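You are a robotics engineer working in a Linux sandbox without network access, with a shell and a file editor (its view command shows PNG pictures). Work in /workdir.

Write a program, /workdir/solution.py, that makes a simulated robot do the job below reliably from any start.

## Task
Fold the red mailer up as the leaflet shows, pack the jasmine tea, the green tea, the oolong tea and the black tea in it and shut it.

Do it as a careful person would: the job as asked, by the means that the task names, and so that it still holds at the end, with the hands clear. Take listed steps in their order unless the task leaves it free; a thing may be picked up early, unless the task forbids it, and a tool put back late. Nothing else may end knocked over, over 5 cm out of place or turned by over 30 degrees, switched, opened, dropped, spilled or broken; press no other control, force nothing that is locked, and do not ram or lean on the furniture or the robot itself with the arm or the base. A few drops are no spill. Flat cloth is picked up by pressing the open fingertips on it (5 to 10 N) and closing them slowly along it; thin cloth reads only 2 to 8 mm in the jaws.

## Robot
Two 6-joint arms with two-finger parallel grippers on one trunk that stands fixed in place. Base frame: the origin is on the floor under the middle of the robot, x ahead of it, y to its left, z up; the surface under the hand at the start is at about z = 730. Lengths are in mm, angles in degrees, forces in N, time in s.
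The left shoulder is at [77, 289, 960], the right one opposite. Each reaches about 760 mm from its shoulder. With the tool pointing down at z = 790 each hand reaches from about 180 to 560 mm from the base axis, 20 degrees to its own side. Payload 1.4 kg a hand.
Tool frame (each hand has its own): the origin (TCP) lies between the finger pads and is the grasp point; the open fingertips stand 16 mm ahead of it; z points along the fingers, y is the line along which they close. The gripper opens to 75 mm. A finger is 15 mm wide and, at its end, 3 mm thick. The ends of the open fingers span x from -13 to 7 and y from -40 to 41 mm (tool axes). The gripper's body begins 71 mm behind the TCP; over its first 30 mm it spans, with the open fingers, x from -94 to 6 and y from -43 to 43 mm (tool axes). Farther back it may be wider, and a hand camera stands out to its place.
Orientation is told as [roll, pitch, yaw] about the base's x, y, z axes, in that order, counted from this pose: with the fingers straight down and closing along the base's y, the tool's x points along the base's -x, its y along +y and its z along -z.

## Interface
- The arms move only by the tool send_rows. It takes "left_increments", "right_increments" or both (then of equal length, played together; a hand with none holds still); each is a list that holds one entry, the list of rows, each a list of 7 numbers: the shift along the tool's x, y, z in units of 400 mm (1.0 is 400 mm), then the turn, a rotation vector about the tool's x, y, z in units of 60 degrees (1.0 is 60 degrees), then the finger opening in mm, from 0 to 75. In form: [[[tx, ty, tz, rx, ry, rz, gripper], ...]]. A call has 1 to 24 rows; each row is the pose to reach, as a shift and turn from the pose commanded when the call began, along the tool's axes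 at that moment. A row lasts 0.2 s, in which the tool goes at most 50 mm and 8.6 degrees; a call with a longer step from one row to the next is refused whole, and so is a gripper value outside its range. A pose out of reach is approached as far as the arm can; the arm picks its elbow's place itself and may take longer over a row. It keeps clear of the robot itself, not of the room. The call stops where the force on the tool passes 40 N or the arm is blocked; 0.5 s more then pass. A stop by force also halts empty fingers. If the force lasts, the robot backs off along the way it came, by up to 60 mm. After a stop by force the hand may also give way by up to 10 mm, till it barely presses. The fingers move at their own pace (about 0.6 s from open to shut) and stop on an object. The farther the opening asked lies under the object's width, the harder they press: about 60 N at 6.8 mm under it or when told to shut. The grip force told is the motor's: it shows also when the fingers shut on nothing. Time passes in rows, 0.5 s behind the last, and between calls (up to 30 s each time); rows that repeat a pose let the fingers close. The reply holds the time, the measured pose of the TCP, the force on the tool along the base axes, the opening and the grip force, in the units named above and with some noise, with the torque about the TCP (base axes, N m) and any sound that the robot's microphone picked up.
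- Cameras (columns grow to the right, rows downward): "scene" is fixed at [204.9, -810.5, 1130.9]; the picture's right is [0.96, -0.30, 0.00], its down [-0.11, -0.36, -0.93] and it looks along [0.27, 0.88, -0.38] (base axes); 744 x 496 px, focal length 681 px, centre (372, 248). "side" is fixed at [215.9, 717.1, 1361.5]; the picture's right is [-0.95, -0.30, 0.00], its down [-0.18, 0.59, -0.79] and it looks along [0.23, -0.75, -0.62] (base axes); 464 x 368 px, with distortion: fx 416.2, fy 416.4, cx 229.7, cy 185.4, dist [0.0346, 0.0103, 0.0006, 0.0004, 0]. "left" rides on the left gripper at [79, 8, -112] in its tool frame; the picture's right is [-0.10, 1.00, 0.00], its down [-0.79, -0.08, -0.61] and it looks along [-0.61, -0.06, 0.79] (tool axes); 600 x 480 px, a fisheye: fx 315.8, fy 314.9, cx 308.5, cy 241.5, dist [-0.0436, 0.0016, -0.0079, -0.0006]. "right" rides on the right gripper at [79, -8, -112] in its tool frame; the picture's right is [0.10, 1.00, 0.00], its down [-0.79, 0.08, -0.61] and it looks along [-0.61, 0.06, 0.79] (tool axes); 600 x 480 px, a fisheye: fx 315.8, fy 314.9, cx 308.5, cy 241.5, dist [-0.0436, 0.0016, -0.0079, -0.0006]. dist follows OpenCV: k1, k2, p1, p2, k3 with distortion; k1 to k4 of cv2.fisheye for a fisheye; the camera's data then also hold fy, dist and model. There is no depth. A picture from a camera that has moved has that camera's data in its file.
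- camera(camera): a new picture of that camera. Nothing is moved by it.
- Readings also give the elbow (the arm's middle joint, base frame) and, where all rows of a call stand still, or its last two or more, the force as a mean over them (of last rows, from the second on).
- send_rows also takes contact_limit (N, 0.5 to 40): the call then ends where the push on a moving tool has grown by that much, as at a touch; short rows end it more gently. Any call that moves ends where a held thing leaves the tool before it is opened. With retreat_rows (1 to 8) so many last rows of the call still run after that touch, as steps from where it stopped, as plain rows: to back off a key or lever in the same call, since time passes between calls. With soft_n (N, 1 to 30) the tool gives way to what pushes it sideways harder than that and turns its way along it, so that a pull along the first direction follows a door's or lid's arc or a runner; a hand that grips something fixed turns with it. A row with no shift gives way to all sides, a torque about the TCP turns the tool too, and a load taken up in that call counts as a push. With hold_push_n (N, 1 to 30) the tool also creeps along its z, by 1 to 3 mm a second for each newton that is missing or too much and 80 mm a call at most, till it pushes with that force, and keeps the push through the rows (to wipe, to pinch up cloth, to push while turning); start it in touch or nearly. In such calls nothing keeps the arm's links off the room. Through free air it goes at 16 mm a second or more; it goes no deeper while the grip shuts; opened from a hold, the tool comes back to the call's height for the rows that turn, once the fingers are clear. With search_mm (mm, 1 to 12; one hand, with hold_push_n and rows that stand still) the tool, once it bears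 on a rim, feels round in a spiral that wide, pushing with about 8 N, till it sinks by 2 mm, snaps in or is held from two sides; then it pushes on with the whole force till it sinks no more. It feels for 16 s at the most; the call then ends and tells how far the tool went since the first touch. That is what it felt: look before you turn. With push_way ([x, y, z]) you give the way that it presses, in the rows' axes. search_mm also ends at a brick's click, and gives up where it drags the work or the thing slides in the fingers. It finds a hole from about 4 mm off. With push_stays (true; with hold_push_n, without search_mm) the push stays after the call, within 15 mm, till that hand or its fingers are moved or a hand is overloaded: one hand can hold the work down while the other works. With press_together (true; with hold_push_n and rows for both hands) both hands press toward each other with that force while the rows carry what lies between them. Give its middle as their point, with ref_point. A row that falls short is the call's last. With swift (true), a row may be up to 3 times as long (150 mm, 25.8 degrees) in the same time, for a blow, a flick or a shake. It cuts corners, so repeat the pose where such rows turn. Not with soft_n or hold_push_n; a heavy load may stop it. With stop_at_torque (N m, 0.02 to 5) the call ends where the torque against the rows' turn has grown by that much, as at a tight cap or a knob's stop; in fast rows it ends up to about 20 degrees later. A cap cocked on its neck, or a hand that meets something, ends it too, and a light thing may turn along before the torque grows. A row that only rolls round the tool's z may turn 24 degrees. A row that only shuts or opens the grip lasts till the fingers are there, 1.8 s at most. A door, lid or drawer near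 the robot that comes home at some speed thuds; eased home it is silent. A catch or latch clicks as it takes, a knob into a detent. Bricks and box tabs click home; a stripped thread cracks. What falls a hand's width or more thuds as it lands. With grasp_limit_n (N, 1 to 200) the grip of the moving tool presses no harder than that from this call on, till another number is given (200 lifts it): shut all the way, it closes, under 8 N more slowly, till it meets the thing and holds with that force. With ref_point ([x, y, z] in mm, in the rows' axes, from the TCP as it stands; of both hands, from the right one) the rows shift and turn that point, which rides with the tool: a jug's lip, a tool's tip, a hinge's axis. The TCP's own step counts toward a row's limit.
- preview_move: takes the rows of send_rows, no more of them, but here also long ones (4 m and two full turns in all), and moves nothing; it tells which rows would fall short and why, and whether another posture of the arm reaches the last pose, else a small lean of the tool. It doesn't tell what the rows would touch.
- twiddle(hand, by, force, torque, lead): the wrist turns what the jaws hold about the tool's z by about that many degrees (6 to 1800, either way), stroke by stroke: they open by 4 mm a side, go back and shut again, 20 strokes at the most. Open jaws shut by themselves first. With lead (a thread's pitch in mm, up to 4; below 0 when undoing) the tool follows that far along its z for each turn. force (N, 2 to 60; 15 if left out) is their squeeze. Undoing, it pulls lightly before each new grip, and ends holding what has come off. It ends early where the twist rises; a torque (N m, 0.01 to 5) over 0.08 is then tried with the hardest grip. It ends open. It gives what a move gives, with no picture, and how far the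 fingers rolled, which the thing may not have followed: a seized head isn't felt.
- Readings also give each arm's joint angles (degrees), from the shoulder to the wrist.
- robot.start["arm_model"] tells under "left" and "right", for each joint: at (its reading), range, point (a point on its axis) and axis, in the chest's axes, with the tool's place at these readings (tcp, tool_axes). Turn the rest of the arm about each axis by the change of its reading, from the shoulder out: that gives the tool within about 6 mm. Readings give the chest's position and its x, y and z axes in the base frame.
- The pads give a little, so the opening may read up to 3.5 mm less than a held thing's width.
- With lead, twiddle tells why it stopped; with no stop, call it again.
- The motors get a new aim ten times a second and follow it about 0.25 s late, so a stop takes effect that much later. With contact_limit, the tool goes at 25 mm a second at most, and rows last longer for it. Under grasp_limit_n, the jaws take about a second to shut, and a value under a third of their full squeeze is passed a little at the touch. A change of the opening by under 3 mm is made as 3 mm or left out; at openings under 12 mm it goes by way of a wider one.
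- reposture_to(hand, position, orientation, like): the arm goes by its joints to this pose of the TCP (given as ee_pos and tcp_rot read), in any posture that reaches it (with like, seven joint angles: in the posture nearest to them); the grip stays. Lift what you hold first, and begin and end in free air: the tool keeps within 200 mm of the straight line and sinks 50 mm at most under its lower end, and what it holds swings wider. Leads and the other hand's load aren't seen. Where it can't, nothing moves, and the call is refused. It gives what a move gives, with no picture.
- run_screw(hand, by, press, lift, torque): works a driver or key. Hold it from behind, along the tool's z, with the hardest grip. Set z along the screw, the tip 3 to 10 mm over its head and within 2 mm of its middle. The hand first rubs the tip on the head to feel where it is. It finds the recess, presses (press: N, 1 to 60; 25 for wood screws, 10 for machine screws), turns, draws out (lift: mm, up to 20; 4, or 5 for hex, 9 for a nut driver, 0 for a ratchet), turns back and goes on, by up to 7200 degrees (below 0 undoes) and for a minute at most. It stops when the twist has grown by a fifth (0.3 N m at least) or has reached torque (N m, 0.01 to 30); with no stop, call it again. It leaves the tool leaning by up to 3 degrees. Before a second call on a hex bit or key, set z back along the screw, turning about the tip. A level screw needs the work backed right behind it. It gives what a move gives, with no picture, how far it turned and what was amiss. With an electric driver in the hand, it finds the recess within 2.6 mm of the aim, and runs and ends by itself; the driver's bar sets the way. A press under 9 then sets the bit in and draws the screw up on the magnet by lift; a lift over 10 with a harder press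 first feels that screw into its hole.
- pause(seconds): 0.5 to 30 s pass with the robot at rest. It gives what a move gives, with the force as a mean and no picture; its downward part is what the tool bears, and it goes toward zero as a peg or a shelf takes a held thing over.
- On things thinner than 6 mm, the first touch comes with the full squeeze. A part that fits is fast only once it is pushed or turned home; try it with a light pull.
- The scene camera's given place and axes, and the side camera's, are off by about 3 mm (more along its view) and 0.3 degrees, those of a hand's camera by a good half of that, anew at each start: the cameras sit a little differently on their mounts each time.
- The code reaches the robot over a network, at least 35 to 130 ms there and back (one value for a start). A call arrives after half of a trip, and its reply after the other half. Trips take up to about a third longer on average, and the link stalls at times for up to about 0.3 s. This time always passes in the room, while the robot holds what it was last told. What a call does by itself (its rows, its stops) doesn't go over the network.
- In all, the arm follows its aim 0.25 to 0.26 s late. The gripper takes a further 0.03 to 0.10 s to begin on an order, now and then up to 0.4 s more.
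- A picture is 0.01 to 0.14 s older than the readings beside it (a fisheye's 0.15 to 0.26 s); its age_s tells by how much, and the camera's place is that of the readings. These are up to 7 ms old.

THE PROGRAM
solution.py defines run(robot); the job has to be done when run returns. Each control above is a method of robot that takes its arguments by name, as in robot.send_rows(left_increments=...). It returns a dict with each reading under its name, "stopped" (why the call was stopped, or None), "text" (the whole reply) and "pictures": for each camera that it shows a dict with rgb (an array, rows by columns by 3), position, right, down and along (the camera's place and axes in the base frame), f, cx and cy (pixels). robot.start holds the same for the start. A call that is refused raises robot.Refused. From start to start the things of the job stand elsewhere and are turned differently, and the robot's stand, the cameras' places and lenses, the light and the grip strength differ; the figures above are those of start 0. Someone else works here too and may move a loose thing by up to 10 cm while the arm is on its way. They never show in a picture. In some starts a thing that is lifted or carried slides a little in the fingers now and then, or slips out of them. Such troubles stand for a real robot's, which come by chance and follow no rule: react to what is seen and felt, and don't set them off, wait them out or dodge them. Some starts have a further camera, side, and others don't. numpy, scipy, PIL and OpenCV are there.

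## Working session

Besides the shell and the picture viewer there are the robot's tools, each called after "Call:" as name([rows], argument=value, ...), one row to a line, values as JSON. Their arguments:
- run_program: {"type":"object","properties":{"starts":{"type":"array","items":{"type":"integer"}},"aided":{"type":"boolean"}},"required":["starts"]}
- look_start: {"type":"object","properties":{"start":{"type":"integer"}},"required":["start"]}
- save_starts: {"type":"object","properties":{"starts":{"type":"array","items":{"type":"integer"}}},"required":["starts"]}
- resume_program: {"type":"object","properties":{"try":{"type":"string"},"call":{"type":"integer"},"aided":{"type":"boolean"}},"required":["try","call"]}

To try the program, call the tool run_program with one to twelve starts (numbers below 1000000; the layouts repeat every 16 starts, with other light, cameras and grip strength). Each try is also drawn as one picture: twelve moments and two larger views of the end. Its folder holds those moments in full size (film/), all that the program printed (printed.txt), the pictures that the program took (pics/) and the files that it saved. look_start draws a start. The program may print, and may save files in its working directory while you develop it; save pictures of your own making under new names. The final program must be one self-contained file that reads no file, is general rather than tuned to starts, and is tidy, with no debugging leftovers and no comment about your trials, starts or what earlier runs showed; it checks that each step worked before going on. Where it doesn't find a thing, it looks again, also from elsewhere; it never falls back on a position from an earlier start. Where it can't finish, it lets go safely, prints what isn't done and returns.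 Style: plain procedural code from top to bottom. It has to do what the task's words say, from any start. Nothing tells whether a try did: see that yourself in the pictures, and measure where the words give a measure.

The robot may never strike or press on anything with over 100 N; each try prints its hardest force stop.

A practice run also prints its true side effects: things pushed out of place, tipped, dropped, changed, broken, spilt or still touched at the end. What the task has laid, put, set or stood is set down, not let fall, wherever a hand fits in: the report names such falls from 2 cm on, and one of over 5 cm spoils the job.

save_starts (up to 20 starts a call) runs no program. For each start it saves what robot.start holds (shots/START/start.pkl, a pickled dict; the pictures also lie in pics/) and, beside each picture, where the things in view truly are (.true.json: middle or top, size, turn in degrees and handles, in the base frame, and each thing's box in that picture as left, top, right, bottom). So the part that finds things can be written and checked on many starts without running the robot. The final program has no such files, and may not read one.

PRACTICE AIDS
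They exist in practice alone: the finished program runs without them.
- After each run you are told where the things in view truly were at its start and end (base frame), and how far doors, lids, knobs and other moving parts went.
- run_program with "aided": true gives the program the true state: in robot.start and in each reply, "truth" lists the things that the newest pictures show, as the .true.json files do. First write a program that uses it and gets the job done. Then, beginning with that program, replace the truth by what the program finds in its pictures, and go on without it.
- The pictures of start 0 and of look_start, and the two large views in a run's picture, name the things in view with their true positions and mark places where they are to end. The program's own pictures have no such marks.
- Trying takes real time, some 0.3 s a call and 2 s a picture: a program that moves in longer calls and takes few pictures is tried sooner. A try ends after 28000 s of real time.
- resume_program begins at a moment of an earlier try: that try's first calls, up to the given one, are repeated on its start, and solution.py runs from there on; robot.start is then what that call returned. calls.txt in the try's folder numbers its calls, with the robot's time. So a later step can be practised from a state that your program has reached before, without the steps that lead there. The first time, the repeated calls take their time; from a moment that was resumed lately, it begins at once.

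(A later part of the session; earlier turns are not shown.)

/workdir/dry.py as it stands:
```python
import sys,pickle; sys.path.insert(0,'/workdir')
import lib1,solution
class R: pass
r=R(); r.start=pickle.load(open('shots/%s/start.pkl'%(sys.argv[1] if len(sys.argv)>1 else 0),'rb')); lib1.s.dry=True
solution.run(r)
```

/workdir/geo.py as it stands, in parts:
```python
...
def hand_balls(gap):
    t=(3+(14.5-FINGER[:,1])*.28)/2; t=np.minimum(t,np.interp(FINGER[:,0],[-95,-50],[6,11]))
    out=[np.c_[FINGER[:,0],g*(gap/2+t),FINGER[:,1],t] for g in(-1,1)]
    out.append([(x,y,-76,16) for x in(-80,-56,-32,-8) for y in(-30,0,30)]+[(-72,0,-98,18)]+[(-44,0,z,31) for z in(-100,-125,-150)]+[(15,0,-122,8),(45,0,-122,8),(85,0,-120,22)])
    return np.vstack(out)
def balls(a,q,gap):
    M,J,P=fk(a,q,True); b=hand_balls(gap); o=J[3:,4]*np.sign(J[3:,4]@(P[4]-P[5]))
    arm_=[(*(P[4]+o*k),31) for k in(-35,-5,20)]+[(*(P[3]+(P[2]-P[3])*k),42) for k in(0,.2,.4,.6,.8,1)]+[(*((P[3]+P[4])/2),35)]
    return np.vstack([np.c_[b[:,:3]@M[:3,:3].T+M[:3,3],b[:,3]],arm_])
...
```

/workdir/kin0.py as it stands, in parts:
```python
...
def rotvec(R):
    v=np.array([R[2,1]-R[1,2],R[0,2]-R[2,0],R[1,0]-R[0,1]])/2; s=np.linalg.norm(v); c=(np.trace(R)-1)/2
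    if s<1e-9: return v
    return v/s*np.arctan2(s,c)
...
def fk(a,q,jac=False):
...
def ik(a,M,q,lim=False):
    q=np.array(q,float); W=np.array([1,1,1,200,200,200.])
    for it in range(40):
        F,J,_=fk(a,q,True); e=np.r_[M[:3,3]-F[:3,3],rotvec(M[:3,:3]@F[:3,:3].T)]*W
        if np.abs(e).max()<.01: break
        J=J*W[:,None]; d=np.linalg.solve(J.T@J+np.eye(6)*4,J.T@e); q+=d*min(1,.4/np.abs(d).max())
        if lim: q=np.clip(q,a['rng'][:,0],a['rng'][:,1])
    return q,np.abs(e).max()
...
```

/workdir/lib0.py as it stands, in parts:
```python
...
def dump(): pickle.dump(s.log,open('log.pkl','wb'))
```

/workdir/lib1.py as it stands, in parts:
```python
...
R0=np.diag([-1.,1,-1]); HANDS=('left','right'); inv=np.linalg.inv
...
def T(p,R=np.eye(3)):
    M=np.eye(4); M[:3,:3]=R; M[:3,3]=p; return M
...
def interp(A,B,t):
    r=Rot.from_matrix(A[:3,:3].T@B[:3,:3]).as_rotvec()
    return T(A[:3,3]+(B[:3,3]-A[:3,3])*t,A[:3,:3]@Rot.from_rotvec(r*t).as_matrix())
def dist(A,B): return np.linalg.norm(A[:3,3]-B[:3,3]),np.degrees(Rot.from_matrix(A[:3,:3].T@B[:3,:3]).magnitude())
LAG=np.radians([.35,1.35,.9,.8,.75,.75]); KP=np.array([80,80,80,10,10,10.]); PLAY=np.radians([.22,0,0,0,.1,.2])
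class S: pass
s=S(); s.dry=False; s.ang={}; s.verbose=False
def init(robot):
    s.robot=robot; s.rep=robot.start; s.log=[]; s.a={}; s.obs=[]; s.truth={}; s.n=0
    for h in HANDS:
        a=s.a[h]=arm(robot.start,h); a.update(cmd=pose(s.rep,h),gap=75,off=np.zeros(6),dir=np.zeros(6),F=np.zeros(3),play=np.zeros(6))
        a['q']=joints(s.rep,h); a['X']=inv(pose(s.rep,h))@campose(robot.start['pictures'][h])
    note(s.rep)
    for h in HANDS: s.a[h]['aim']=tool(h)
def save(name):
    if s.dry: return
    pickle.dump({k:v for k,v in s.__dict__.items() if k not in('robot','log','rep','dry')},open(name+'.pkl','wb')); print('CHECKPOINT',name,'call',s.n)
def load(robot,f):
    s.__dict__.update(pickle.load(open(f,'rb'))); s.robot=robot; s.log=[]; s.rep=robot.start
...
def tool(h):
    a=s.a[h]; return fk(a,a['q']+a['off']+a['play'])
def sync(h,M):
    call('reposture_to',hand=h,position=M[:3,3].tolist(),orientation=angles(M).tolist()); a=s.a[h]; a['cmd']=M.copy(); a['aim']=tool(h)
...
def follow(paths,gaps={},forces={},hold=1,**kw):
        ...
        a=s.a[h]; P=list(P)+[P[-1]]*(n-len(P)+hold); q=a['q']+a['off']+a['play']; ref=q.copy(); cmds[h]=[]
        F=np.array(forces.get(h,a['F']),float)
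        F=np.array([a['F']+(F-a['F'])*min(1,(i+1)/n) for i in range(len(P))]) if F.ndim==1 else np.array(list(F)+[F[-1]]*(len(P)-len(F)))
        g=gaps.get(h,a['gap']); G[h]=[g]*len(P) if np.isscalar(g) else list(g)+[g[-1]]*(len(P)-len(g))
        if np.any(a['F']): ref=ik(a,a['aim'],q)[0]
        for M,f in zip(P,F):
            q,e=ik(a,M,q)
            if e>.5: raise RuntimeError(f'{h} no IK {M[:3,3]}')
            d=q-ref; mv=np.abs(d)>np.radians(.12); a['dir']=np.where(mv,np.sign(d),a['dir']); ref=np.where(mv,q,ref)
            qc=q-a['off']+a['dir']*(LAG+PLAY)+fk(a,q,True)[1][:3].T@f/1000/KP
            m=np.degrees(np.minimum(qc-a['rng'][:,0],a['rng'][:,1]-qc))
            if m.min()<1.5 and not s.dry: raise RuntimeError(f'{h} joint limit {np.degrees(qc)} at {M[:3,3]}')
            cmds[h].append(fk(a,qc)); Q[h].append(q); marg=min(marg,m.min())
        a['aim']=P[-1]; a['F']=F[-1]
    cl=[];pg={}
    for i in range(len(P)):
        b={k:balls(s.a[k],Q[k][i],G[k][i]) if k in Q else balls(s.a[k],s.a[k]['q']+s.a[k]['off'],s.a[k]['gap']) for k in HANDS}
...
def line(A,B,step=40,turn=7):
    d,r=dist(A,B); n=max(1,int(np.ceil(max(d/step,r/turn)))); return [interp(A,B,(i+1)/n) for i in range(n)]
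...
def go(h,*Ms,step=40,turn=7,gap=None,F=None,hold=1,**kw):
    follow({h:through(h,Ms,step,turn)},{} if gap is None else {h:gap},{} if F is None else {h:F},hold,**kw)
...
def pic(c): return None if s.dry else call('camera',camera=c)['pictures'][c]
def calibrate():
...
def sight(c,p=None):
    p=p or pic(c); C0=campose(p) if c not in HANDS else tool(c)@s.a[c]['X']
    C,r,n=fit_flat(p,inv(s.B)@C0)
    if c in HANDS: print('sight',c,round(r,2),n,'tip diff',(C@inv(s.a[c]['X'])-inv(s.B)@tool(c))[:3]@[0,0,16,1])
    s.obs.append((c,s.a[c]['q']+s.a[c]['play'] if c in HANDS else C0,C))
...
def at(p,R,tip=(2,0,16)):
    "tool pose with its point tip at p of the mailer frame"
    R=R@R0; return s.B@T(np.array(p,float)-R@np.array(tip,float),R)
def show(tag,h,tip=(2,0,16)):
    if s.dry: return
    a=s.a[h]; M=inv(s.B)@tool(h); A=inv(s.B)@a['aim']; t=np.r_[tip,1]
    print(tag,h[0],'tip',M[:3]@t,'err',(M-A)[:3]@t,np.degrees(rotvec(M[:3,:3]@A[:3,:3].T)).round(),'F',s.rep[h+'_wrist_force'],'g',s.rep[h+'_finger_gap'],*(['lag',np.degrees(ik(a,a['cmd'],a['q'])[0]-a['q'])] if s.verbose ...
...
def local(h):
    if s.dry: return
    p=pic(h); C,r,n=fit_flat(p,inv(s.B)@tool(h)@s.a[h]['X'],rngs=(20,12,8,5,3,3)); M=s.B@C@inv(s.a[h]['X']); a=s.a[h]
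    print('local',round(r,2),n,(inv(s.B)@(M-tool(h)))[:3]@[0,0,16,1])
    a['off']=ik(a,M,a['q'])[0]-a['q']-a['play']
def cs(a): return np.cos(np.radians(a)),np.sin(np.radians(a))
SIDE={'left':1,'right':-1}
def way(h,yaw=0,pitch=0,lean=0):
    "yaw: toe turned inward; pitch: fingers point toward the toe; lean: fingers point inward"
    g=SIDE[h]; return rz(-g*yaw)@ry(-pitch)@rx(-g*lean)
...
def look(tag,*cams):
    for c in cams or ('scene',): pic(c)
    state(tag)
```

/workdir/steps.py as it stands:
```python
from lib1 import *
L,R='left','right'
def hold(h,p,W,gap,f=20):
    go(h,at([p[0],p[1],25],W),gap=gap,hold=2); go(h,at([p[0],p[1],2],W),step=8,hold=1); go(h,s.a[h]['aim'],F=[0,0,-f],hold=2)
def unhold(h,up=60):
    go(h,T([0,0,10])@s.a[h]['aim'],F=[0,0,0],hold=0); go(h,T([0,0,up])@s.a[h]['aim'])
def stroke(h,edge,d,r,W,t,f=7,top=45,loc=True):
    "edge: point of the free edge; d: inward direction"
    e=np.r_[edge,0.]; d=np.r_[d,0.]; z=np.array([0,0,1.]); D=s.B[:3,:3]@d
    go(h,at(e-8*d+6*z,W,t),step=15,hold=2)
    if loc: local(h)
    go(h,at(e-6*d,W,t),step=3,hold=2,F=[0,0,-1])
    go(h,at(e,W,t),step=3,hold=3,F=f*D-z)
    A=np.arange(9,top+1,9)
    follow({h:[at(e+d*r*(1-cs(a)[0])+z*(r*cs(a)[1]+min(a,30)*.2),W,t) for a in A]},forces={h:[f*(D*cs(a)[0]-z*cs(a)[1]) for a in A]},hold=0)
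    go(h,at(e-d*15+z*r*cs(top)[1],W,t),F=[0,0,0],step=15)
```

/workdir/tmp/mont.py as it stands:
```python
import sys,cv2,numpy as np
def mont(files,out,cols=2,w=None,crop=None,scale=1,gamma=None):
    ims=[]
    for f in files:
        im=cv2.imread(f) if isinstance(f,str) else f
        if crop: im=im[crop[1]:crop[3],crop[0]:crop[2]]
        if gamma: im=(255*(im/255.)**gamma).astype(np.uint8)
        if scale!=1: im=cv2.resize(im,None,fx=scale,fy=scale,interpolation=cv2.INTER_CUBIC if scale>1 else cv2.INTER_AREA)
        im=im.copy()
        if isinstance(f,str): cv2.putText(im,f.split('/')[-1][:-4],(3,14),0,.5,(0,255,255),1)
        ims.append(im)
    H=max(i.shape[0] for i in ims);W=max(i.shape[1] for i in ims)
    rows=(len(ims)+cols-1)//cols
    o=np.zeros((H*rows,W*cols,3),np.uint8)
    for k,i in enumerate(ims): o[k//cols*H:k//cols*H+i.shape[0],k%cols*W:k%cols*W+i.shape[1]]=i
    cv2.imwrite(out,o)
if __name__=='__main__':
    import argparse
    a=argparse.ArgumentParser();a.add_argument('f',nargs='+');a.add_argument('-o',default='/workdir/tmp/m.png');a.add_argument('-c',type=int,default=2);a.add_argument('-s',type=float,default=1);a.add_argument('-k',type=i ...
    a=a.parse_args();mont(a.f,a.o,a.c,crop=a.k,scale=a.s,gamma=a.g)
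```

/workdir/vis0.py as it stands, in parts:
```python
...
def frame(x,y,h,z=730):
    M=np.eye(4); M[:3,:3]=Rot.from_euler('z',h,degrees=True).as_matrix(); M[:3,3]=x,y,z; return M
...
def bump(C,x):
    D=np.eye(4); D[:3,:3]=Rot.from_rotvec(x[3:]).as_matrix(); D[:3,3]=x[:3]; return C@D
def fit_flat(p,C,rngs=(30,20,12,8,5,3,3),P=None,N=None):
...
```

Call:
resume_program(try="007_start0", call=32, aided=true)

```text
start 0: the program ran to its end; ended at 67 s after 35 calls; force stops 0; side effects: present is still touched; picture: runs/018_start0/film.png
truly, at the start (base frame, mm): red mailer middle [413.0, -2.0, 731.0], turned -88.0 degrees; jasmine tea middle [325.0, 313.0, 740.0], turned -120.0 degrees; red mailer inside top [417.0, -2.0, 732.0], turned -88.0 degrees; green tea middle [300.0, -216.0, 740.0], turned 145.0 degrees; oolong tea middle [523.0, 220.0, 740.0], turned 164.0 degrees; black tea middle [454.0, -304.0, 740.0], turned 18.0 degrees; red mailer right inner wall middle [420.0, -187.0, 731.0], turned to 0.0 degrees (shut 90.0, open 0.0); red mailer right front ear middle [333.0, -119.0, 731.0], turned to -0.0 degrees (shut 90.0, open 0.0); red mailer right wall top middle [419.0, -155.0, 731.0], turned to 0.0 degrees (shut 90.0, open 0.0); red mailer right outer wall middle [418.0, -123.0, 731.0], turned to -0.0 degrees (shut 90.0, open 0.0); red mailer left front ear middle [325.0, 109.0, 731.0], turned to -0.0 degrees (shut 90.0, open 0.0); red mailer left outer wall middle [408.0, 119.0, 731.0], turned to -0.0 degrees (shut 90.0, open 0.0); red mailer front wall middle [328.0, -5.0, 731.0], turned to 0.0 degrees (shut 90.0, open 0.0); red mailer left wall top middle [407.0, 151.0, 731.0], turned to 0.0 degrees (shut 90.0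, open 0.0); red mailer left inner wall middle [406.0, 183.0, 731.0], turned to 0.0 degrees (shut 90.0, open 0.0); red mailer right back ear middle [501.0, -113.0, 731.0], turned to 0.0 degrees (shut 90.0, open 0.0)
truly, at the end (base frame, mm): red mailer middle [426.0, 6.0, 731.0], turned -79.0 degrees; jasmine tea middle [325.0, 313.0, 740.0], turned -120.0 degrees; red mailer inside top [430.0, 7.0, 733.0], turned -79.0 degrees; green tea middle [300.0, -216.0, 740.0], turned 145.0 degrees; oolong tea middle [523.0, 220.0, 740.0], turned 164.0 degrees; black tea middle [454.0, -304.0, 740.0], turned 18.0 degrees; red mailer left outer wall middle [403.0, 125.0, 731.0], turned to 0.0 degrees (shut 90.0, open 0.0); red mailer left front ear middle [322.0, 102.0, 731.0], turned to 0.0 degrees (shut 90.0, open 0.0); red mailer right inner wall middle [460.0, -176.0, 731.0], turned to -0.0 degrees (shut 90.0, open 0.0); red mailer front wall middle [342.0, -10.0, 731.0], turned to 0.0 degrees (shut 90.0, open 0.0); red mailer right wall top middle [454.0, -145.0, 731.0], turned to 0.0 degrees (shut 90.0, open 0.0); red mailer right back ear middle [528.0, -83.0, 749.0], turned to 46.5 degrees (shut 90.0, open 0.0); red mailer left wall top middle [397.0, 157.0, 731.0], turned to -0.0 degrees (shut 90.0, open 0.0); red mailer right outer wall middle [448.0, -114.0, 731.0], turned to 0.0 degrees (shut 90.0, open 0.0); red mailer left back ear middle [487.0, 134.0, 731.0], turned to 0.1 degrees (shut 90.0, open 0.0); red mailer left inner wall middle [391.0, 188.0, 731.0], turned to -0.0 degrees (shut 90.0, open 0.0)
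truly, parts that move: red mailer right inner wall turns from 90 (shut) to 0 (open) degrees: 0 at the start, 0 to 0 on the way, -0 at the end; red mailer right front ear turns from 90 (shut) to 0 (open) degrees: -0 at the start, -0 to -0 on the way, 0 at the end; red mailer right wall top turns from 90 (shut) to 0 (open) degrees: 0 at the start, 0 to 0 on the way, 0 at the end; red mailer right outer wall turns from 90 (shut) to 0 (open) degrees: -0 at the start, -0 to -0 on the way, 0 at the end; red mailer left front ear turns from 90 (shut) to 0 (open) degrees: -0 at the start, -0 to -0 on the way, 0 at the end; red mailer left outer wall turns from 90 (shut) to 0 (open) degrees: -0 at the start, -0 to -0 on the way, 0 at the end; red mailer front wall turns from 90 (shut) to 0 (open) degrees: 0 at the start, 0 to 0 on the way, 0 at the end; red mailer left wall top turns from 90 (shut) to 0 (open) degrees: 0 at the start, 0 to 0 on the way, -0 at the end
local 0.1 110 [1.8 1.4 3.4]
stroke T 413.0 -1.0 -88.0  {'rbe': 8.4}
local 0.09 162 [2.9 3.9 3.2]
entry T 413.0 -1.0 -88.0  {'rbe': 8.4}
CHECKPOINT c2 call 49
under T 413.0 -1.0 -87.0  {'rbe': 43.9}
 r tip [  92.8 -106.1   12.6] err [-2.2 -6.1 -9.4] [-1.  1. -0.] F [10.5, -2.4, -3.3] g 0.0
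lean T 413.0 -1.0 -87.0  {'bw': 0.6, 'rbe': 52.5}
 r tip [  89.2 -102.5   17.6] err [ -0.8  -5.5 -10.4] [-3. -0. -0.] F [-11.0, 1.0, 3.5] g 0.0
in T 413.0 -1.0 -87.0  {'rbe': 109.4}
 r tip [ 83.8 -81.   21.1] err [-0.2 -6.  -8.9] [-1.  1. -1.] F [5.4, -2.6, -3.6] g 0.0
75 T 413.0 -1.0 -87.0  {'rbe': 105.3}
 r tip [ 65.3 -78.7  34.7] err [-2.1 -3.7 -7.8] [-1.  2. -1.] F [9.4, -2.9, -4.7] g 0.0
100 T 413.0 -1.0 -87.0  {'rbe': 89.4}
 r tip [ 44.1 -76.9  39.9] err [-4.3 -1.9 -3.4] [ 0.  2. -0.] F [6.0, -3.0, -4.5] g 0.0
CHECKPOINT c3 call 64
released T 426.0 6.0 -79.0  {'rbe': 46.5}
```

```bash
cd /workdir; cat > solution.py <<'E'
import sys,os; sys.path.insert(0,'/workdir')
from steps import *
def run(robot):
    init(robot); st=robot.start
    import json
    k=[i for i in range(16) if abs(pickle.load(open(f'/workdir/shots/{i}/start.pkl','rb'))['left_ee_pos'][0]-st['left_ee_pos'][0])<.25 and abs(pickle.load(open(f'/workdir/shots/{i}/start.pkl','rb'))['left_ee_pos'][2]-st['left_ee_pos'][2])<.25][0]
    m=[t for t in json.load(open(f'/workdir/shots/{k}/pics/000_scene.true.json'))['things'] if t['name']=='red mailer'][0]
    s.B=frame(m['centre'][0],m['centre'][1],m['yaw']+90)
    for c in ('scene','left','right'): sight(c,st['pictures'][c])
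    calibrate(); rng=np.random.default_rng(k); log=[]
    for h in HANDS: sync(h,T([330,230*SIDE[h],900],way(h,0,0,0)@R0))
    for i in range(22):
        P={}
        for h in HANDS:
            a=s.a[h]
            while True:
                W=way(h,rng.uniform(-20,90),rng.uniform(-5,40),rng.uniform(-10,60)); M=T([rng.uniform(320,480),SIDE[h]*rng.uniform(130,210),rng.uniform(810,900)],W@R0)
                if i%2: M=a['aim']@T(rng.normal(0,12,3),Rot.from_rotvec(rng.normal(0,.06,3)).as_matrix())
                q=a['q']; ok=True
                for N in line(a['aim'],M):
                    q,e=ik(a,N,q); b=balls(a,q,75)
                    ok&=e<.1 and np.degrees(np.minimum(q-a['rng'][:,0],a['rng'][:,1]-q)).min()>10 and (b[:,2]-b[:,3]).min()>775 and (b[:,1]*SIDE[h]-b[:,3]).min()>12 and (np.hypot(np.maximum(b[:,0]-170,0),np.maximum(b[:,2]-850,0))-b[:,3]).min()>20 and (b[:,0]+b[:,3]).max()<620
                    if not ok: break
                if ok: break
            P[h]=M
        n=max(len(line(s.a[h]['aim'],P[h])) for h in HANDS); q0={h:s.a[h]['q'].copy() for h in HANDS}
        follow({h:[interp(s.a[h]['aim'],P[h],(j+1)/n) for j in range(n)] for h in HANDS},hold=2)
        for h in HANDS:
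            a=s.a[h]; p=pic(h); C,r,n=fit_flat(p,inv(s.B)@tool(h)@a['X'],rngs=(20,12,8,5,3,3))
            log.append(dict(h=h,q=a['q'].copy(),q0=q0[h],qc=ik(a,a['cmd'],a['q'])[0],dir=a['dir'].copy(),play=a['play'].copy(),C=C,r=r,n=n,F=s.rep[h+'_wrist_force'],Tq=s.rep[h+'_ft_torque']))
    pickle.dump(dict(log=log,a=s.a,B=s.B,k=k),open('log.pkl','wb'))
E
python3 - <<'E'
t=open('/workdir/lib1.py').read()
t=t.replace("if c in HANDS: print('sight'","if c in HANDS and s.verbose: print('sight'")
open('/workdir/lib1.py','w').write(t)
E
```

```text
(no output)
```

Call:
run_program(starts=[0,3,9])

```text
start 0: the program ran to its end; ended at 56 s after 68 calls; force stops 0; side effects: none; picture: runs/019_start0/film.png
truly, at the start (base frame, mm): red mailer middle [413.0, -2.0, 731.0], turned -88.0 degrees; jasmine tea middle [325.0, 313.0, 740.0], turned -120.0 degrees; red mailer inside top [417.0, -2.0, 732.0], turned -88.0 degrees; green tea middle [300.0, -216.0, 740.0], turned 145.0 degrees; oolong tea middle [523.0, 220.0, 740.0], turned 164.0 degrees; black tea middle [454.0, -304.0, 740.0], turned 18.0 degrees; red mailer right inner wall middle [420.0, -187.0, 731.0], turned to 0.0 degrees (shut 90.0, open 0.0); red mailer right front ear middle [333.0, -119.0, 731.0], turned to -0.0 degrees (shut 90.0, open 0.0); red mailer right wall top middle [419.0, -155.0, 731.0], turned to 0.0 degrees (shut 90.0, open 0.0); red mailer right outer wall middle [418.0, -123.0, 731.0], turned to -0.0 degrees (shut 90.0, open 0.0); red mailer left front ear middle [325.0, 109.0, 731.0], turned to -0.0 degrees (shut 90.0, open 0.0); red mailer left outer wall middle [408.0, 119.0, 731.0], turned to -0.0 degrees (shut 90.0, open 0.0); red mailer front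 wall middle [328.0, -5.0, 731.0], turned to 0.0 degrees (shut 90.0, open 0.0); red mailer left wall top middle [407.0, 151.0, 731.0], turned to 0.0 degrees (shut 90.0, open 0.0); red mailer left inner wall middle [406.0, 183.0, 731.0], turned to 0.0 degrees (shut 90.0, open 0.0); red mailer right back ear middle [501.0, -113.0, 731.0], turned to 0.0 degrees (shut 90.0, open 0.0)
truly, at the end (base frame, mm): red mailer middle [413.0, -2.0, 731.0], turned -88.0 degrees; jasmine tea middle [325.0, 313.0, 740.0], turned -120.0 degrees; red mailer inside top [417.0, -2.0, 732.0], turned -88.0 degrees; green tea middle [300.0, -216.0, 740.0], turned 145.0 degrees; oolong tea middle [523.0, 220.0, 740.0], turned 164.0 degrees; black tea middle [454.0, -304.0, 740.0], turned 18.0 degrees; red mailer right inner wall middle [420.0, -187.0, 731.0], turned to 0.0 degrees (shut 90.0, open 0.0); red mailer right wall top middle [419.0, -155.0, 731.0], turned to 0.0 degrees (shut 90.0, open 0.0); red mailer right outer wall middle [418.0, -123.0, 731.0], turned to -0.0 degrees (shut 90.0, open 0.0); red mailer right front ear middle [333.0, -119.0, 731.0], turned to -0.0 degrees (shut 90.0, open 0.0); red mailer left wall top middle [407.0, 151.0, 731.0], turned to 0.0 degrees (shut 90.0, open 0.0); red mailer right back ear middle [501.0, -113.0, 731.0], turned to 0.0 degrees (shut 90.0, open 0.0); red mailer left outer wall middle [408.0, 119.0, 731.0], turned to -0.0 degrees (shut 90.0, open 0.0); red mailer left inner wall middle [406.0, 183.0, 731.0], turned to 0.0 degrees (shut 90.0, open 0.0); red mailer left front ear middle [325.0, 109.0, 731.0], turned to -0.0 degrees (shut 90.0, open 0.0); red mailer left back ear middle [493.0, 115.0, 731.0], turned to 0.0 degrees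 (shut 90.0, open 0.0)
truly, parts that move: red mailer right inner wall turns from 90 (shut) to 0 (open) degrees: 0 at the start, 0 to 0 on the way, 0 at the end; red mailer right front ear turns from 90 (shut) to 0 (open) degrees: -0 at the start, -0 to -0 on the way, -0 at the end; red mailer right wall top turns from 90 (shut) to 0 (open) degrees: 0 at the start, 0 to 0 on the way, 0 at the end; red mailer right outer wall turns from 90 (shut) to 0 (open) degrees: -0 at the start, -0 to -0 on the way, -0 at the end; red mailer left front ear turns from 90 (shut) to 0 (open) degrees: -0 at the start, -0 to -0 on the way, -0 at the end; red mailer left outer wall turns from 90 (shut) to 0 (open) degrees: -0 at the start, -0 to -0 on the way, -0 at the end; red mailer front wall turns from 90 (shut) to 0 (open) degrees: 0 at the start, 0 to 0 on the way, 0 at the end; red mailer left wall top turns from 90 (shut) to 0 (open) degrees: 0 at the start, 0 to 0 on the way, 0 at the end
calib [ 1.6 -1.2  0.6 -2.6  1.9 -0.8 -0.3  1.4 -1.4  1.1  2.   0.4] [416.9  -5.4   1.8] rms 0.47

start 3: the program ran to its end; ended at 52 s after 68 calls; force stops 0; side effects: none; picture: runs/019_start3/film.png
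truly, at the start (base frame, mm): red mailer middle [396.0, 21.0, 731.0], turned -90.0 degrees; jasmine tea middle [573.0, 353.0, 740.0], turned -98.0 degrees; red mailer inside top [400.0, 21.0, 732.0], turned -90.0 degrees; green tea middle [296.0, -237.0, 740.0], turned -1.0 degrees; oolong tea middle [545.0, 238.0, 740.0], turned -115.0 degrees; black tea middle [443.0, -276.0, 740.0], turned -45.0 degrees; red mailer left outer wall middle [396.0, 142.0, 731.0], turned to -0.0 degrees (shut 90.0, open 0.0); red mailer right inner wall middle [397.0, -164.0, 731.0], turned to 0.0 degrees (shut 90.0, open 0.0); red mailer left wall top middle [396.0, 174.0, 731.0], turned to 0.0 degrees (shut 90.0, open 0.0); red mailer right wall top middle [397.0, -133.0, 731.0], turned to 0.0 degrees (shut 90.0, open 0.0); red mailer left front ear middle [312.0, 135.0, 731.0], turned to -0.0 degrees (shut 90.0, open 0.0); red mailer right outer wall middle [397.0, -101.0, 731.0], turned to -0.0 degrees (shut 90.0, open 0.0); red mailer left inner wall middle [396.0, 206.0, 731.0], turned to 0.0 degrees (shut 90.0, open 0.0); red mailer right front ear middle [313.0, -93.0, 731.0], turned to -0.0 degrees (shut 90.0, open 0.0); red mailer left back ear middle [480.0, 135.0, 731.0], turned to 0.0 degrees (shut 90.0, open 0.0); red mailer right back ear middle [481.0, -93.0, 731.0], turned to 0.0 degrees (shut 90.0, open 0.0)
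truly, at the end (base frame, mm): red mailer middle [396.0, 21.0, 731.0], turned -90.0 degrees; jasmine tea middle [573.0, 353.0, 740.0], turned -98.0 degrees; red mailer inside top [400.0, 21.0, 732.0], turned -90.0 degrees; green tea middle [296.0, -237.0, 740.0], turned -1.0 degrees; oolong tea middle [545.0, 238.0, 740.0], turned -115.0 degrees; black tea middle [443.0, -276.0, 740.0], turned -45.0 degrees; red mailer right inner wall middle [397.0, -164.0, 731.0], turned to 0.0 degrees (shut 90.0, open 0.0); red mailer right wall top middle [397.0, -133.0, 731.0], turned to 0.0 degrees (shut 90.0, open 0.0); red mailer right back ear middle [481.0, -93.0, 731.0], turned to 0.0 degrees (shut 90.0, open 0.0); red mailer right outer wall middle [397.0, -101.0, 731.0], turned to -0.0 degrees (shut 90.0, open 0.0); red mailer left front ear middle [312.0, 135.0, 731.0], turned to -0.0 degrees (shut 90.0, open 0.0); red mailer left outer wall middle [396.0, 142.0, 731.0], turned to -0.0 degrees (shut 90.0, open 0.0); red mailer left wall top middle [396.0, 174.0, 731.0], turned to 0.0 degrees (shut 90.0, open 0.0); red mailer left inner wall middle [396.0, 206.0, 731.0], turned to 0.0 degrees (shut 90.0, open 0.0); red mailer right lid wing middle [568.0, -83.0, 731.0], turned to 0.0 degrees (shut 90.0, open 0.0); red mailer front wall middle [311.0, 21.0, 731.0], turned to 0.0 degrees (shut 90.0, open 0.0)
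truly, parts that move: red mailer left outer wall turns from 90 (shut) to 0 (open) degrees: -0 at the start, -0 to -0 on the way, -0 at the end; red mailer right inner wall turns from 90 (shut) to 0 (open) degrees: 0 at the start, 0 to 0 on the way, 0 at the end; red mailer left wall top turns from 90 (shut) to 0 (open) degrees: 0 at the start, 0 to 0 on the way, 0 at the end; red mailer right wall top turns from 90 (shut) to 0 (open) degrees: 0 at the start, 0 to 0 on the way, 0 at the end; red mailer left front ear turns from 90 (shut) to 0 (open) degrees: -0 at the start, -0 to -0 on the way, -0 at the end; red mailer right outer wall turns from 90 (shut) to 0 (open) degrees: -0 at the start, -0 to -0 on the way, -0 at the end; red mailer left inner wall turns from 90 (shut) to 0 (open) degrees: 0 at the start, 0 to 0 on the way, 0 at the end; red mailer right front ear turns from 90 (shut) to 0 (open) degrees: -0 at the start, -0 to -0 on the way, -0 at the end
calib [-0.7  0.8 -0.4  2.5 -0.3 -3.3 -0.1 -0.2  1.3 -0.4 -0.9  1.4] [390.1  21.4  -0.1] rms 0.53

start 9: the program ran to its end; ended at 55 s after 68 calls; force stops 0; side effects: none; picture: runs/019_start9/film.png
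truly, at the start (base frame, mm): red mailer middle [412.0, -80.0, 731.0], turned -87.0 degrees; jasmine tea middle [514.0, 211.0, 740.0], turned 100.0 degrees; red mailer inside top [416.0, -80.0, 732.0], turned -87.0 degrees; green tea middle [384.0, -367.0, 740.0], turned -18.0 degrees; oolong tea middle [308.0, 197.0, 740.0], turned -148.0 degrees; black tea middle [532.0, -325.0, 740.0], turned 164.0 degrees; red mailer left front ear middle [322.0, 30.0, 731.0], turned to -0.0 degrees (shut 90.0, open 0.0); red mailer left inner wall middle [402.0, 105.0, 731.0], turned to 0.0 degrees (shut 90.0, open 0.0); red mailer left wall top middle [404.0, 74.0, 731.0], turned to 0.0 degrees (shut 90.0, open 0.0); red mailer right front ear middle [334.0, -198.0, 731.0], turned to -0.0 degrees (shut 90.0, open 0.0); red mailer left outer wall middle [406.0, 42.0, 731.0], turned to -0.0 degrees (shut 90.0, open 0.0); red mailer front wall middle [327.0, -84.0, 731.0], turned to 0.0 degrees (shut 90.0, open 0.0); red mailer right outer wall middle [418.0, -201.0, 731.0], turned to -0.0 degrees (shut 90.0, open 0.0); red mailer right wall top middle [420.0, -233.0, 731.0], turned to 0.0 degrees (shut 90.0, open 0.0); red mailer right inner wall middle [422.0, -265.0, 731.0], turned to 0.0 degrees (shut 90.0, open 0.0); red mailer left back ear middle [490.0, 38.0, 731.0], turned to 0.0 degrees (shut 90.0, open 0.0)
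truly, at the end (base frame, mm): red mailer middle [412.0, -80.0, 731.0], turned -87.0 degrees; jasmine tea middle [514.0, 211.0, 740.0], turned 100.0 degrees; red mailer inside top [416.0, -80.0, 732.0], turned -87.0 degrees; green tea middle [384.0, -367.0, 740.0], turned -18.0 degrees; oolong tea middle [308.0, 197.0, 740.0], turned -148.0 degrees; black tea middle [532.0, -325.0, 740.0], turned 164.0 degrees; red mailer left inner wall middle [402.0, 105.0, 731.0], turned to 0.0 degrees (shut 90.0, open 0.0); red mailer left wall top middle [404.0, 74.0, 731.0], turned to 0.0 degrees (shut 90.0, open 0.0); red mailer right back ear middle [502.0, -189.0, 731.0], turned to 0.0 degrees (shut 90.0, open 0.0); red mailer right outer wall middle [418.0, -201.0, 731.0], turned to -0.0 degrees (shut 90.0, open 0.0); red mailer left outer wall middle [406.0, 42.0, 731.0], turned to -0.0 degrees (shut 90.0, open 0.0); red mailer right wall top middle [420.0, -233.0, 731.0], turned to 0.0 degrees (shut 90.0, open 0.0); red mailer back wall middle [497.0, -75.0, 731.0], turned to -0.0 degrees (shut 90.0, open 0.0); red mailer right lid wing middle [588.0, -175.0, 731.0], turned to 0.0 degrees (shut 90.0, open 0.0); red mailer left front ear middle [322.0, 30.0, 731.0], turned to -0.0 degrees (shut 90.0, open 0.0); red mailer right inner wall middle [422.0, -265.0, 731.0], turned to 0.0 degrees (shut 90.0, open 0.0)
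truly, parts that move: red mailer left front ear turns from 90 (shut) to 0 (open) degrees: -0 at the start, -0 to -0 on the way, -0 at the end; red mailer left inner wall turns from 90 (shut) to 0 (open) degrees: 0 at the start, 0 to 0 on the way, 0 at the end; red mailer left wall top turns from 90 (shut) to 0 (open) degrees: 0 at the start, 0 to 0 on the way, 0 at the end; red mailer right front ear turns from 90 (shut) to 0 (open) degrees: -0 at the start, -0 to -0 on the way, -0 at the end; red mailer left outer wall turns from 90 (shut) to 0 (open) degrees: -0 at the start, -0 to -0 on the way, -0 at the end; red mailer front wall turns from 90 (shut) to 0 (open) degrees: 0 at the start, 0 to 0 on the way, 0 at the end; red mailer right outer wall turns from 90 (shut) to 0 (open) degrees: -0 at the start, -0 to -0 on the way, -0 at the end; red mailer right wall top turns from 90 (shut) to 0 (open) degrees: 0 at the start, 0 to 0 on the way, 0 at the end
calib [-0.4  0.  -0.4  0.1 -0.9  1.7  0.6 -0.5  0.7 -1.7  1.6  0. ] [416.  -82.5   2.7] rms 0.46
```

```bash
cd /workdir; cat > tmp/reg.py <<'E'
import sys; sys.path.insert(0,'/workdir')
from lib1 import *
from scipy.optimize import least_squares
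np.set_printoptions(precision=2)
def grav(a,q,parts=False):
    M,J,P=fk(a,q,True); pts=[(1,1.4,(P[1]+P[2])/2),(2,1.,(P[2]+P[3])/2),(3,.45,(P[3]+P[4])/2),(4,.4,P[5]),(5,.7,M[:3]@[-44,0,-85,1])]
    t=np.zeros((5,6))
    for i,(k,m,c) in enumerate(pts):
        for j in range(k+1): t[i,j]=np.cross(c-P[j],[0,0,-9.81*m/1000])@J[3:,j]
    return t if parts else t.sum(0)
for k in (0,3,9):
    d=pickle.load(open(f'runs/019_start{k}/log.pkl','rb'))
    for h in HANDS:
        a=d['a'][h]; L=[l for l in d['log'] if l['h']==h]
        lag=np.degrees([l['qc']-l['q'] for l in L]); D=np.array([l['dir'] for l in L]); G=np.array([grav(a,l['q']) for l in L]); mv=np.degrees([abs(l['q']-l['q0']) for l in L])
        out=[]
        for j in range(6):
            m=mv[:,j]>1; A=np.c_[D[m,j],G[m,j]]; x=np.linalg.lstsq(A,lag[m,j],rcond=None)[0]; out.append([*x,np.std(A@x-lag[m,j]),np.sqrt((G[:,j]**2).mean())])
        print(k,h,'fric,grav,res,|G|'); print(np.array(out).T)
        # true pose
        ok=[l for l in L if l['n']>80 and l['r']<.35]
        def res(x,n=None):
            B=frame(*x[6:9]); X=bump(a['X'],x[9:15]); r=[]
            for l in ok:
                M=fk(a,l['q']+x[:6]+l['play']*x[21]+x[15:21]*grav(a,l['q'])); E=B@l['C']@inv(X); Dd=inv(M)@E
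                r+=[Dd[:3]@[0,0,16,1]-[0,0,16],rotvec(Dd[:3,:3])*150]
            return np.concatenate(r+[x[:6]/.04*.7,x[9:12]/1.7*.7,x[12:15]/.003*.7,x[15:21]/w*.7])
        for w in(1e-7,.01):
            B=d['B']; o=least_squares(res,np.r_[a['off'],B[:2,3],np.degrees(np.arctan2(B[1,0],B[0,0])),np.zeros(12),1],x_scale='jac'); x=o.x
            print('  n',len(ok),'rms',np.sqrt((o.fun[:len(ok)*6].reshape(-1,6)**2).mean(0)),'B',x[6:9],'X',x[9:12],'sag',np.degrees(x[15:21]),'play %.1f'%x[21])
E
python3 tmp/reg.py
```

```text
0 left fric,grav,res,|G|
[[   0.38    1.23    0.97    0.96    0.87    0.87]
 [   0.     -0.     -0.04   -0.26   -0.54 -225.45]
 [   0.07    0.27    0.19    0.27    0.14    0.18]
 [   0.      8.73    4.67    0.51    0.36    0.  ]]
  n 22 rms [0.82 0.87 0.75 0.57 0.57 0.69] B [425.72   2.85   2.37] X [ 0.94  2.78 -2.11] sag [ 0.  0.  0.  0. -0.  0.] play 0.4
  n 22 rms [0.55 0.68 0.68 0.41 0.5  0.44] B [425.49   2.37   2.43] X [ 0.59  1.29 -0.73] sag [ 0.    0.06 -0.02  0.81  0.52  0.  ] play 0.4
0 right fric,grav,res,|G|
[[   0.42    1.33    0.97    0.93    0.96    0.84]
 [   0.     -0.02   -0.04   -0.24   -0.4  -141.  ]
 [   0.08    0.21    0.25    0.24    0.14    0.1 ]
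 [   0.      9.18    4.86    0.45    0.28    0.  ]]
  n 22 rms [0.95 1.11 0.81 0.51 0.46 0.44] B [407.7   -6.8    1.61] X [ 0.07  0.66 -0.17] sag [-0.  0.  0.  0. -0. -0.] play 0.7
  n 22 rms [0.68 0.77 0.81 0.45 0.41 0.39] B [409.14  -5.84   1.65] X [0.73 0.08 0.83] sag [ 0.    0.    0.18  0.64 -0.38 -0.  ] play 0.7
3 left fric,grav,res,|G|
[[   0.33    1.17    0.92    0.85    1.12    0.93]
 [   0.     -0.01   -0.01   -0.4    -0.44 -212.07]
 [   0.16    0.24    0.29    0.32    0.14    0.22]
 [   0.      8.22    4.86    0.47    0.37    0.  ]]
  n 22 rms [0.79 0.84 0.53 0.38 0.41 0.34] B [378.92  20.97  -0.16] X [ 1.1  -1.1  -0.48] sag [ 0. -0.  0.  0.  0.  0.] play 0.8
  n 22 rms [0.52 0.51 0.49 0.29 0.36 0.3 ] B [382.04  20.47  -0.01] X [ 1.59 -1.91  0.16] sag [ 0.   -0.05  0.2   0.49  0.   -0.  ] play 0.8
3 right fric,grav,res,|G|
[[  0.22   1.29   0.94   0.78   0.99   0.95]
 [  0.    -0.    -0.06  -0.04  -0.58 437.43]
 [  0.17   0.22   0.28   0.27   0.15   0.18]
 [  0.     9.     4.85   0.53   0.34   0.  ]]
  n 22 rms [0.94 0.8  0.55 0.37 0.34 0.55] B [385.19  24.2    0.98] X [2.68 1.65 2.21] sag [-0.  0.  0.  0. -0.  0.] play 0.7
  n 22 rms [0.38 0.6  0.5  0.35 0.21 0.38] B [388.78  23.81   0.5 ] X [1.15 0.82 3.04] sag [-0.   -0.01  0.29  0.31 -0.33 -0.  ] play 0.7
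9 left fric,grav,res,|G|
[[  0.42   1.13   0.87   0.8    0.85   0.78]
 [  0.    -0.01  -0.04   0.08  -0.55 352.79]
 [  0.07   0.27   0.19   0.21   0.14   0.17]
 [  0.     7.75   4.73   0.6    0.3    0.  ]]
  n 22 rms [0.68 0.57 0.68 0.54 0.45 0.34] B [409.19 -85.33   2.44] X [ 0.2   1.24 -3.96] sag [-0.  0.  0.  0. -0.  0.] play 0.7
  n 22 rms [0.59 0.44 0.7  0.36 0.36 0.44] B [410.4  -85.71   2.51] X [ 0.26  0.04 -2.87] sag [-0.    0.03  0.03  0.59  0.22  0.  ] play 0.7
9 right fric,grav,res,|G|
[[   0.38    1.29    0.98    0.77    0.74    0.9 ]
 [   0.     -0.01   -0.05   -0.11   -0.44 -266.54]
 [   0.16    0.25    0.24    0.17    0.18    0.11]
 [   0.      8.52    4.83    0.61    0.29    0.  ]]
  n 22 rms [0.91 0.98 0.48 0.51 0.41 0.5 ] B [416.29 -83.28   2.82] X [ 1.77 -0.63  1.22] sag [ 0.  0.  0.  0. -0.  0.] play 0.7
  n 22 rms [0.56 0.75 0.44 0.38 0.41 0.33] B [416.89 -83.64   2.59] X [ 1.48 -1.38  1.69] sag [-0.    0.06  0.14  0.38 -0.04 -0.  ] play 0.7
```

```bash
cd /workdir; ls runs/018_start0/pics | grep png | tr '\n' ' '; python3 tmp/mont.py $(ls runs/018_start0/pics/*scene.png | head -4) -k 230 120 630 420 -s 1.6 -c 2 -g .6
```

```text
039_left.png 047_right.png 053_right.png 057_right.png 059_scene.png 061_right.png 062_scene.png 064_right.png 065_scene.png 067_right.png 068_scene.png 070_right.png 071_scene.png 073_right.png 074_scene.png 076_right.png 077_scene.png 
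```

View /workdir/tmp/m.png

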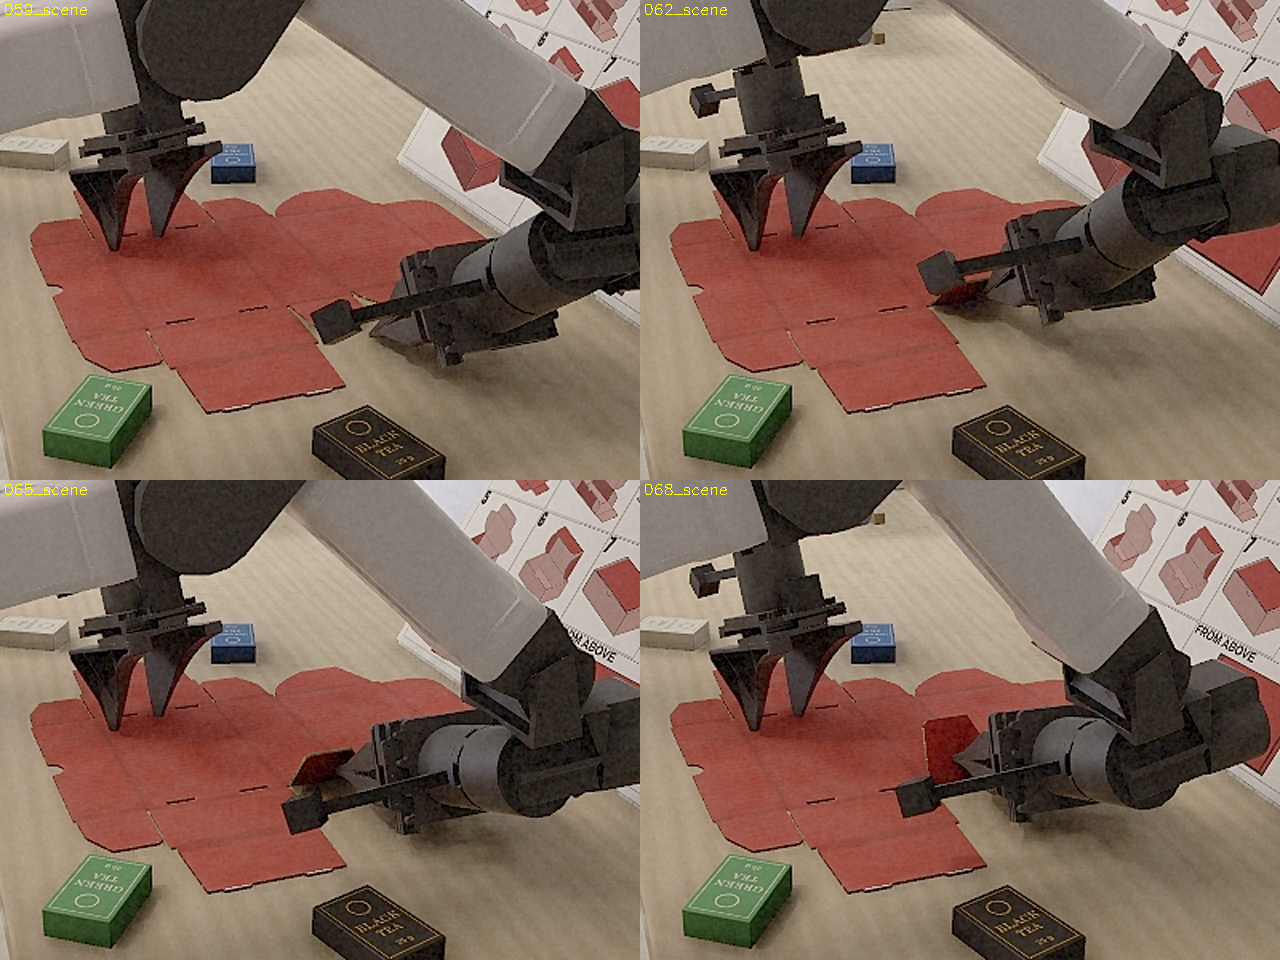

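```bash
cd /workdir; python3 - <<'E'
t=open('lib1.py').read()
t=t.replace("LAG=np.radians([.35,1.35,.9,.8,.75,.75])","LAG=np.radians([.37,1.25,.95,.85,.9,.85])")
t=t.replace("a['dir']=np.where(mv,np.sign(d),a['dir']); ref","a['dir']=np.where(mv,np.sign(d),a['dir']*(.6 if len(cmds[h])<n else 1)); ref")
open('lib1.py','w').write(t)
t=open('geo.py').read()
t=t.replace("    return np.vstack(out)\ndef balls","    out.append([(x,g*max(54-gap/2,30),-78,8) for x in(-6,-82) for g in(-1,1)])\n    return np.vstack(out)\ndef balls")
open('geo.py','w').write(t)
E
cat > solution.py <<'E'
import sys,os; sys.path.insert(0,'/workdir')
from steps import *
def run(robot):
    load(robot,'/workdir/runs/018_start0/c2.pkl'); s.verbose=True
    t=(7,-37.5,16); P=lambda u,v,w,pitch=0:at([u,v,w],way(R,0,pitch,60),t)
    go(R,T([0,-10,40])@s.a[R]['aim']); go(R,P(92,-160,30),gap=75,hold=2);go(R,P(92,-155,5),step=10,hold=2); local(R); go(R,P(92,-150,3),step=10,hold=2); show('',R,t)
    go(R,P(92,-105,4),step=10,hold=1); look('under',R,'scene');show('',R,t)
    go(R,P(92,-95,8),P(90,-75,14),step=6,hold=2); look('in',R,'scene');show('',R,t)
    arc=lambda a:P(56+40*cs(a)[0],-75,40*cs(a)[1]-2,np.clip(a-30,0,52))
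    go(R,*[arc(a) for a in (30,45,60)],step=8,hold=2); look('60',R,'scene');show('',R,t)
    go(R,*[arc(a) for a in (70,80,85)],step=8,hold=2); look('85',R,'scene');show('',R,t)
    save('c3')
    go(R,*[arc(a) for a in (70,55,40,30)],P(92,-160,15),step=15,hold=2); look('released',R,'scene')
E
python3 dry.py
```

```text
    ['right'] marg 29 clear 183 [-0. 74. 45. 63. 40. -3.] {'plat': 198, 'tab': 28}
    ['right'] marg 25 clear 142 [-0. 74. 46. 63. 30. -4.] {'plat': 203, 'tab': 26}
    ['right'] marg 25 clear 139 [ 0. 77. 47. 59. 30. -3.] {'plat': 196, 'tab': 8}
    ['right'] marg 25 clear 135 [ 1. 77. 48. 57. 30. -2.] {'plat': 197, 'tab': 6}
    ['right'] marg 26 clear 99 [ 6. 73. 55. 45. 30.  8.] {'bearR': -1, 'plat': 199, 'tab': 6}
under
    ['right'] marg 27 clear 76 [ 9. 70. 59. 38. 31. 15.] {'bearR': 2, 'plat': 205, 'tab': 9}
in
    ['right'] marg 27 clear 44 [ 11.  47. 105. -13.  35.  13.] {'plat': 190, 'tab': 21}
60
    ['right'] marg 32 clear 40 [ 12.  43. 127. -51.  39.  10.] {'plat': 157, 'tab': 16}
85
    ['right'] marg 25 clear 40 [-0. 76. 46. 61. 30. -4.] {'plat': 170, 'tab': 18}
released
```

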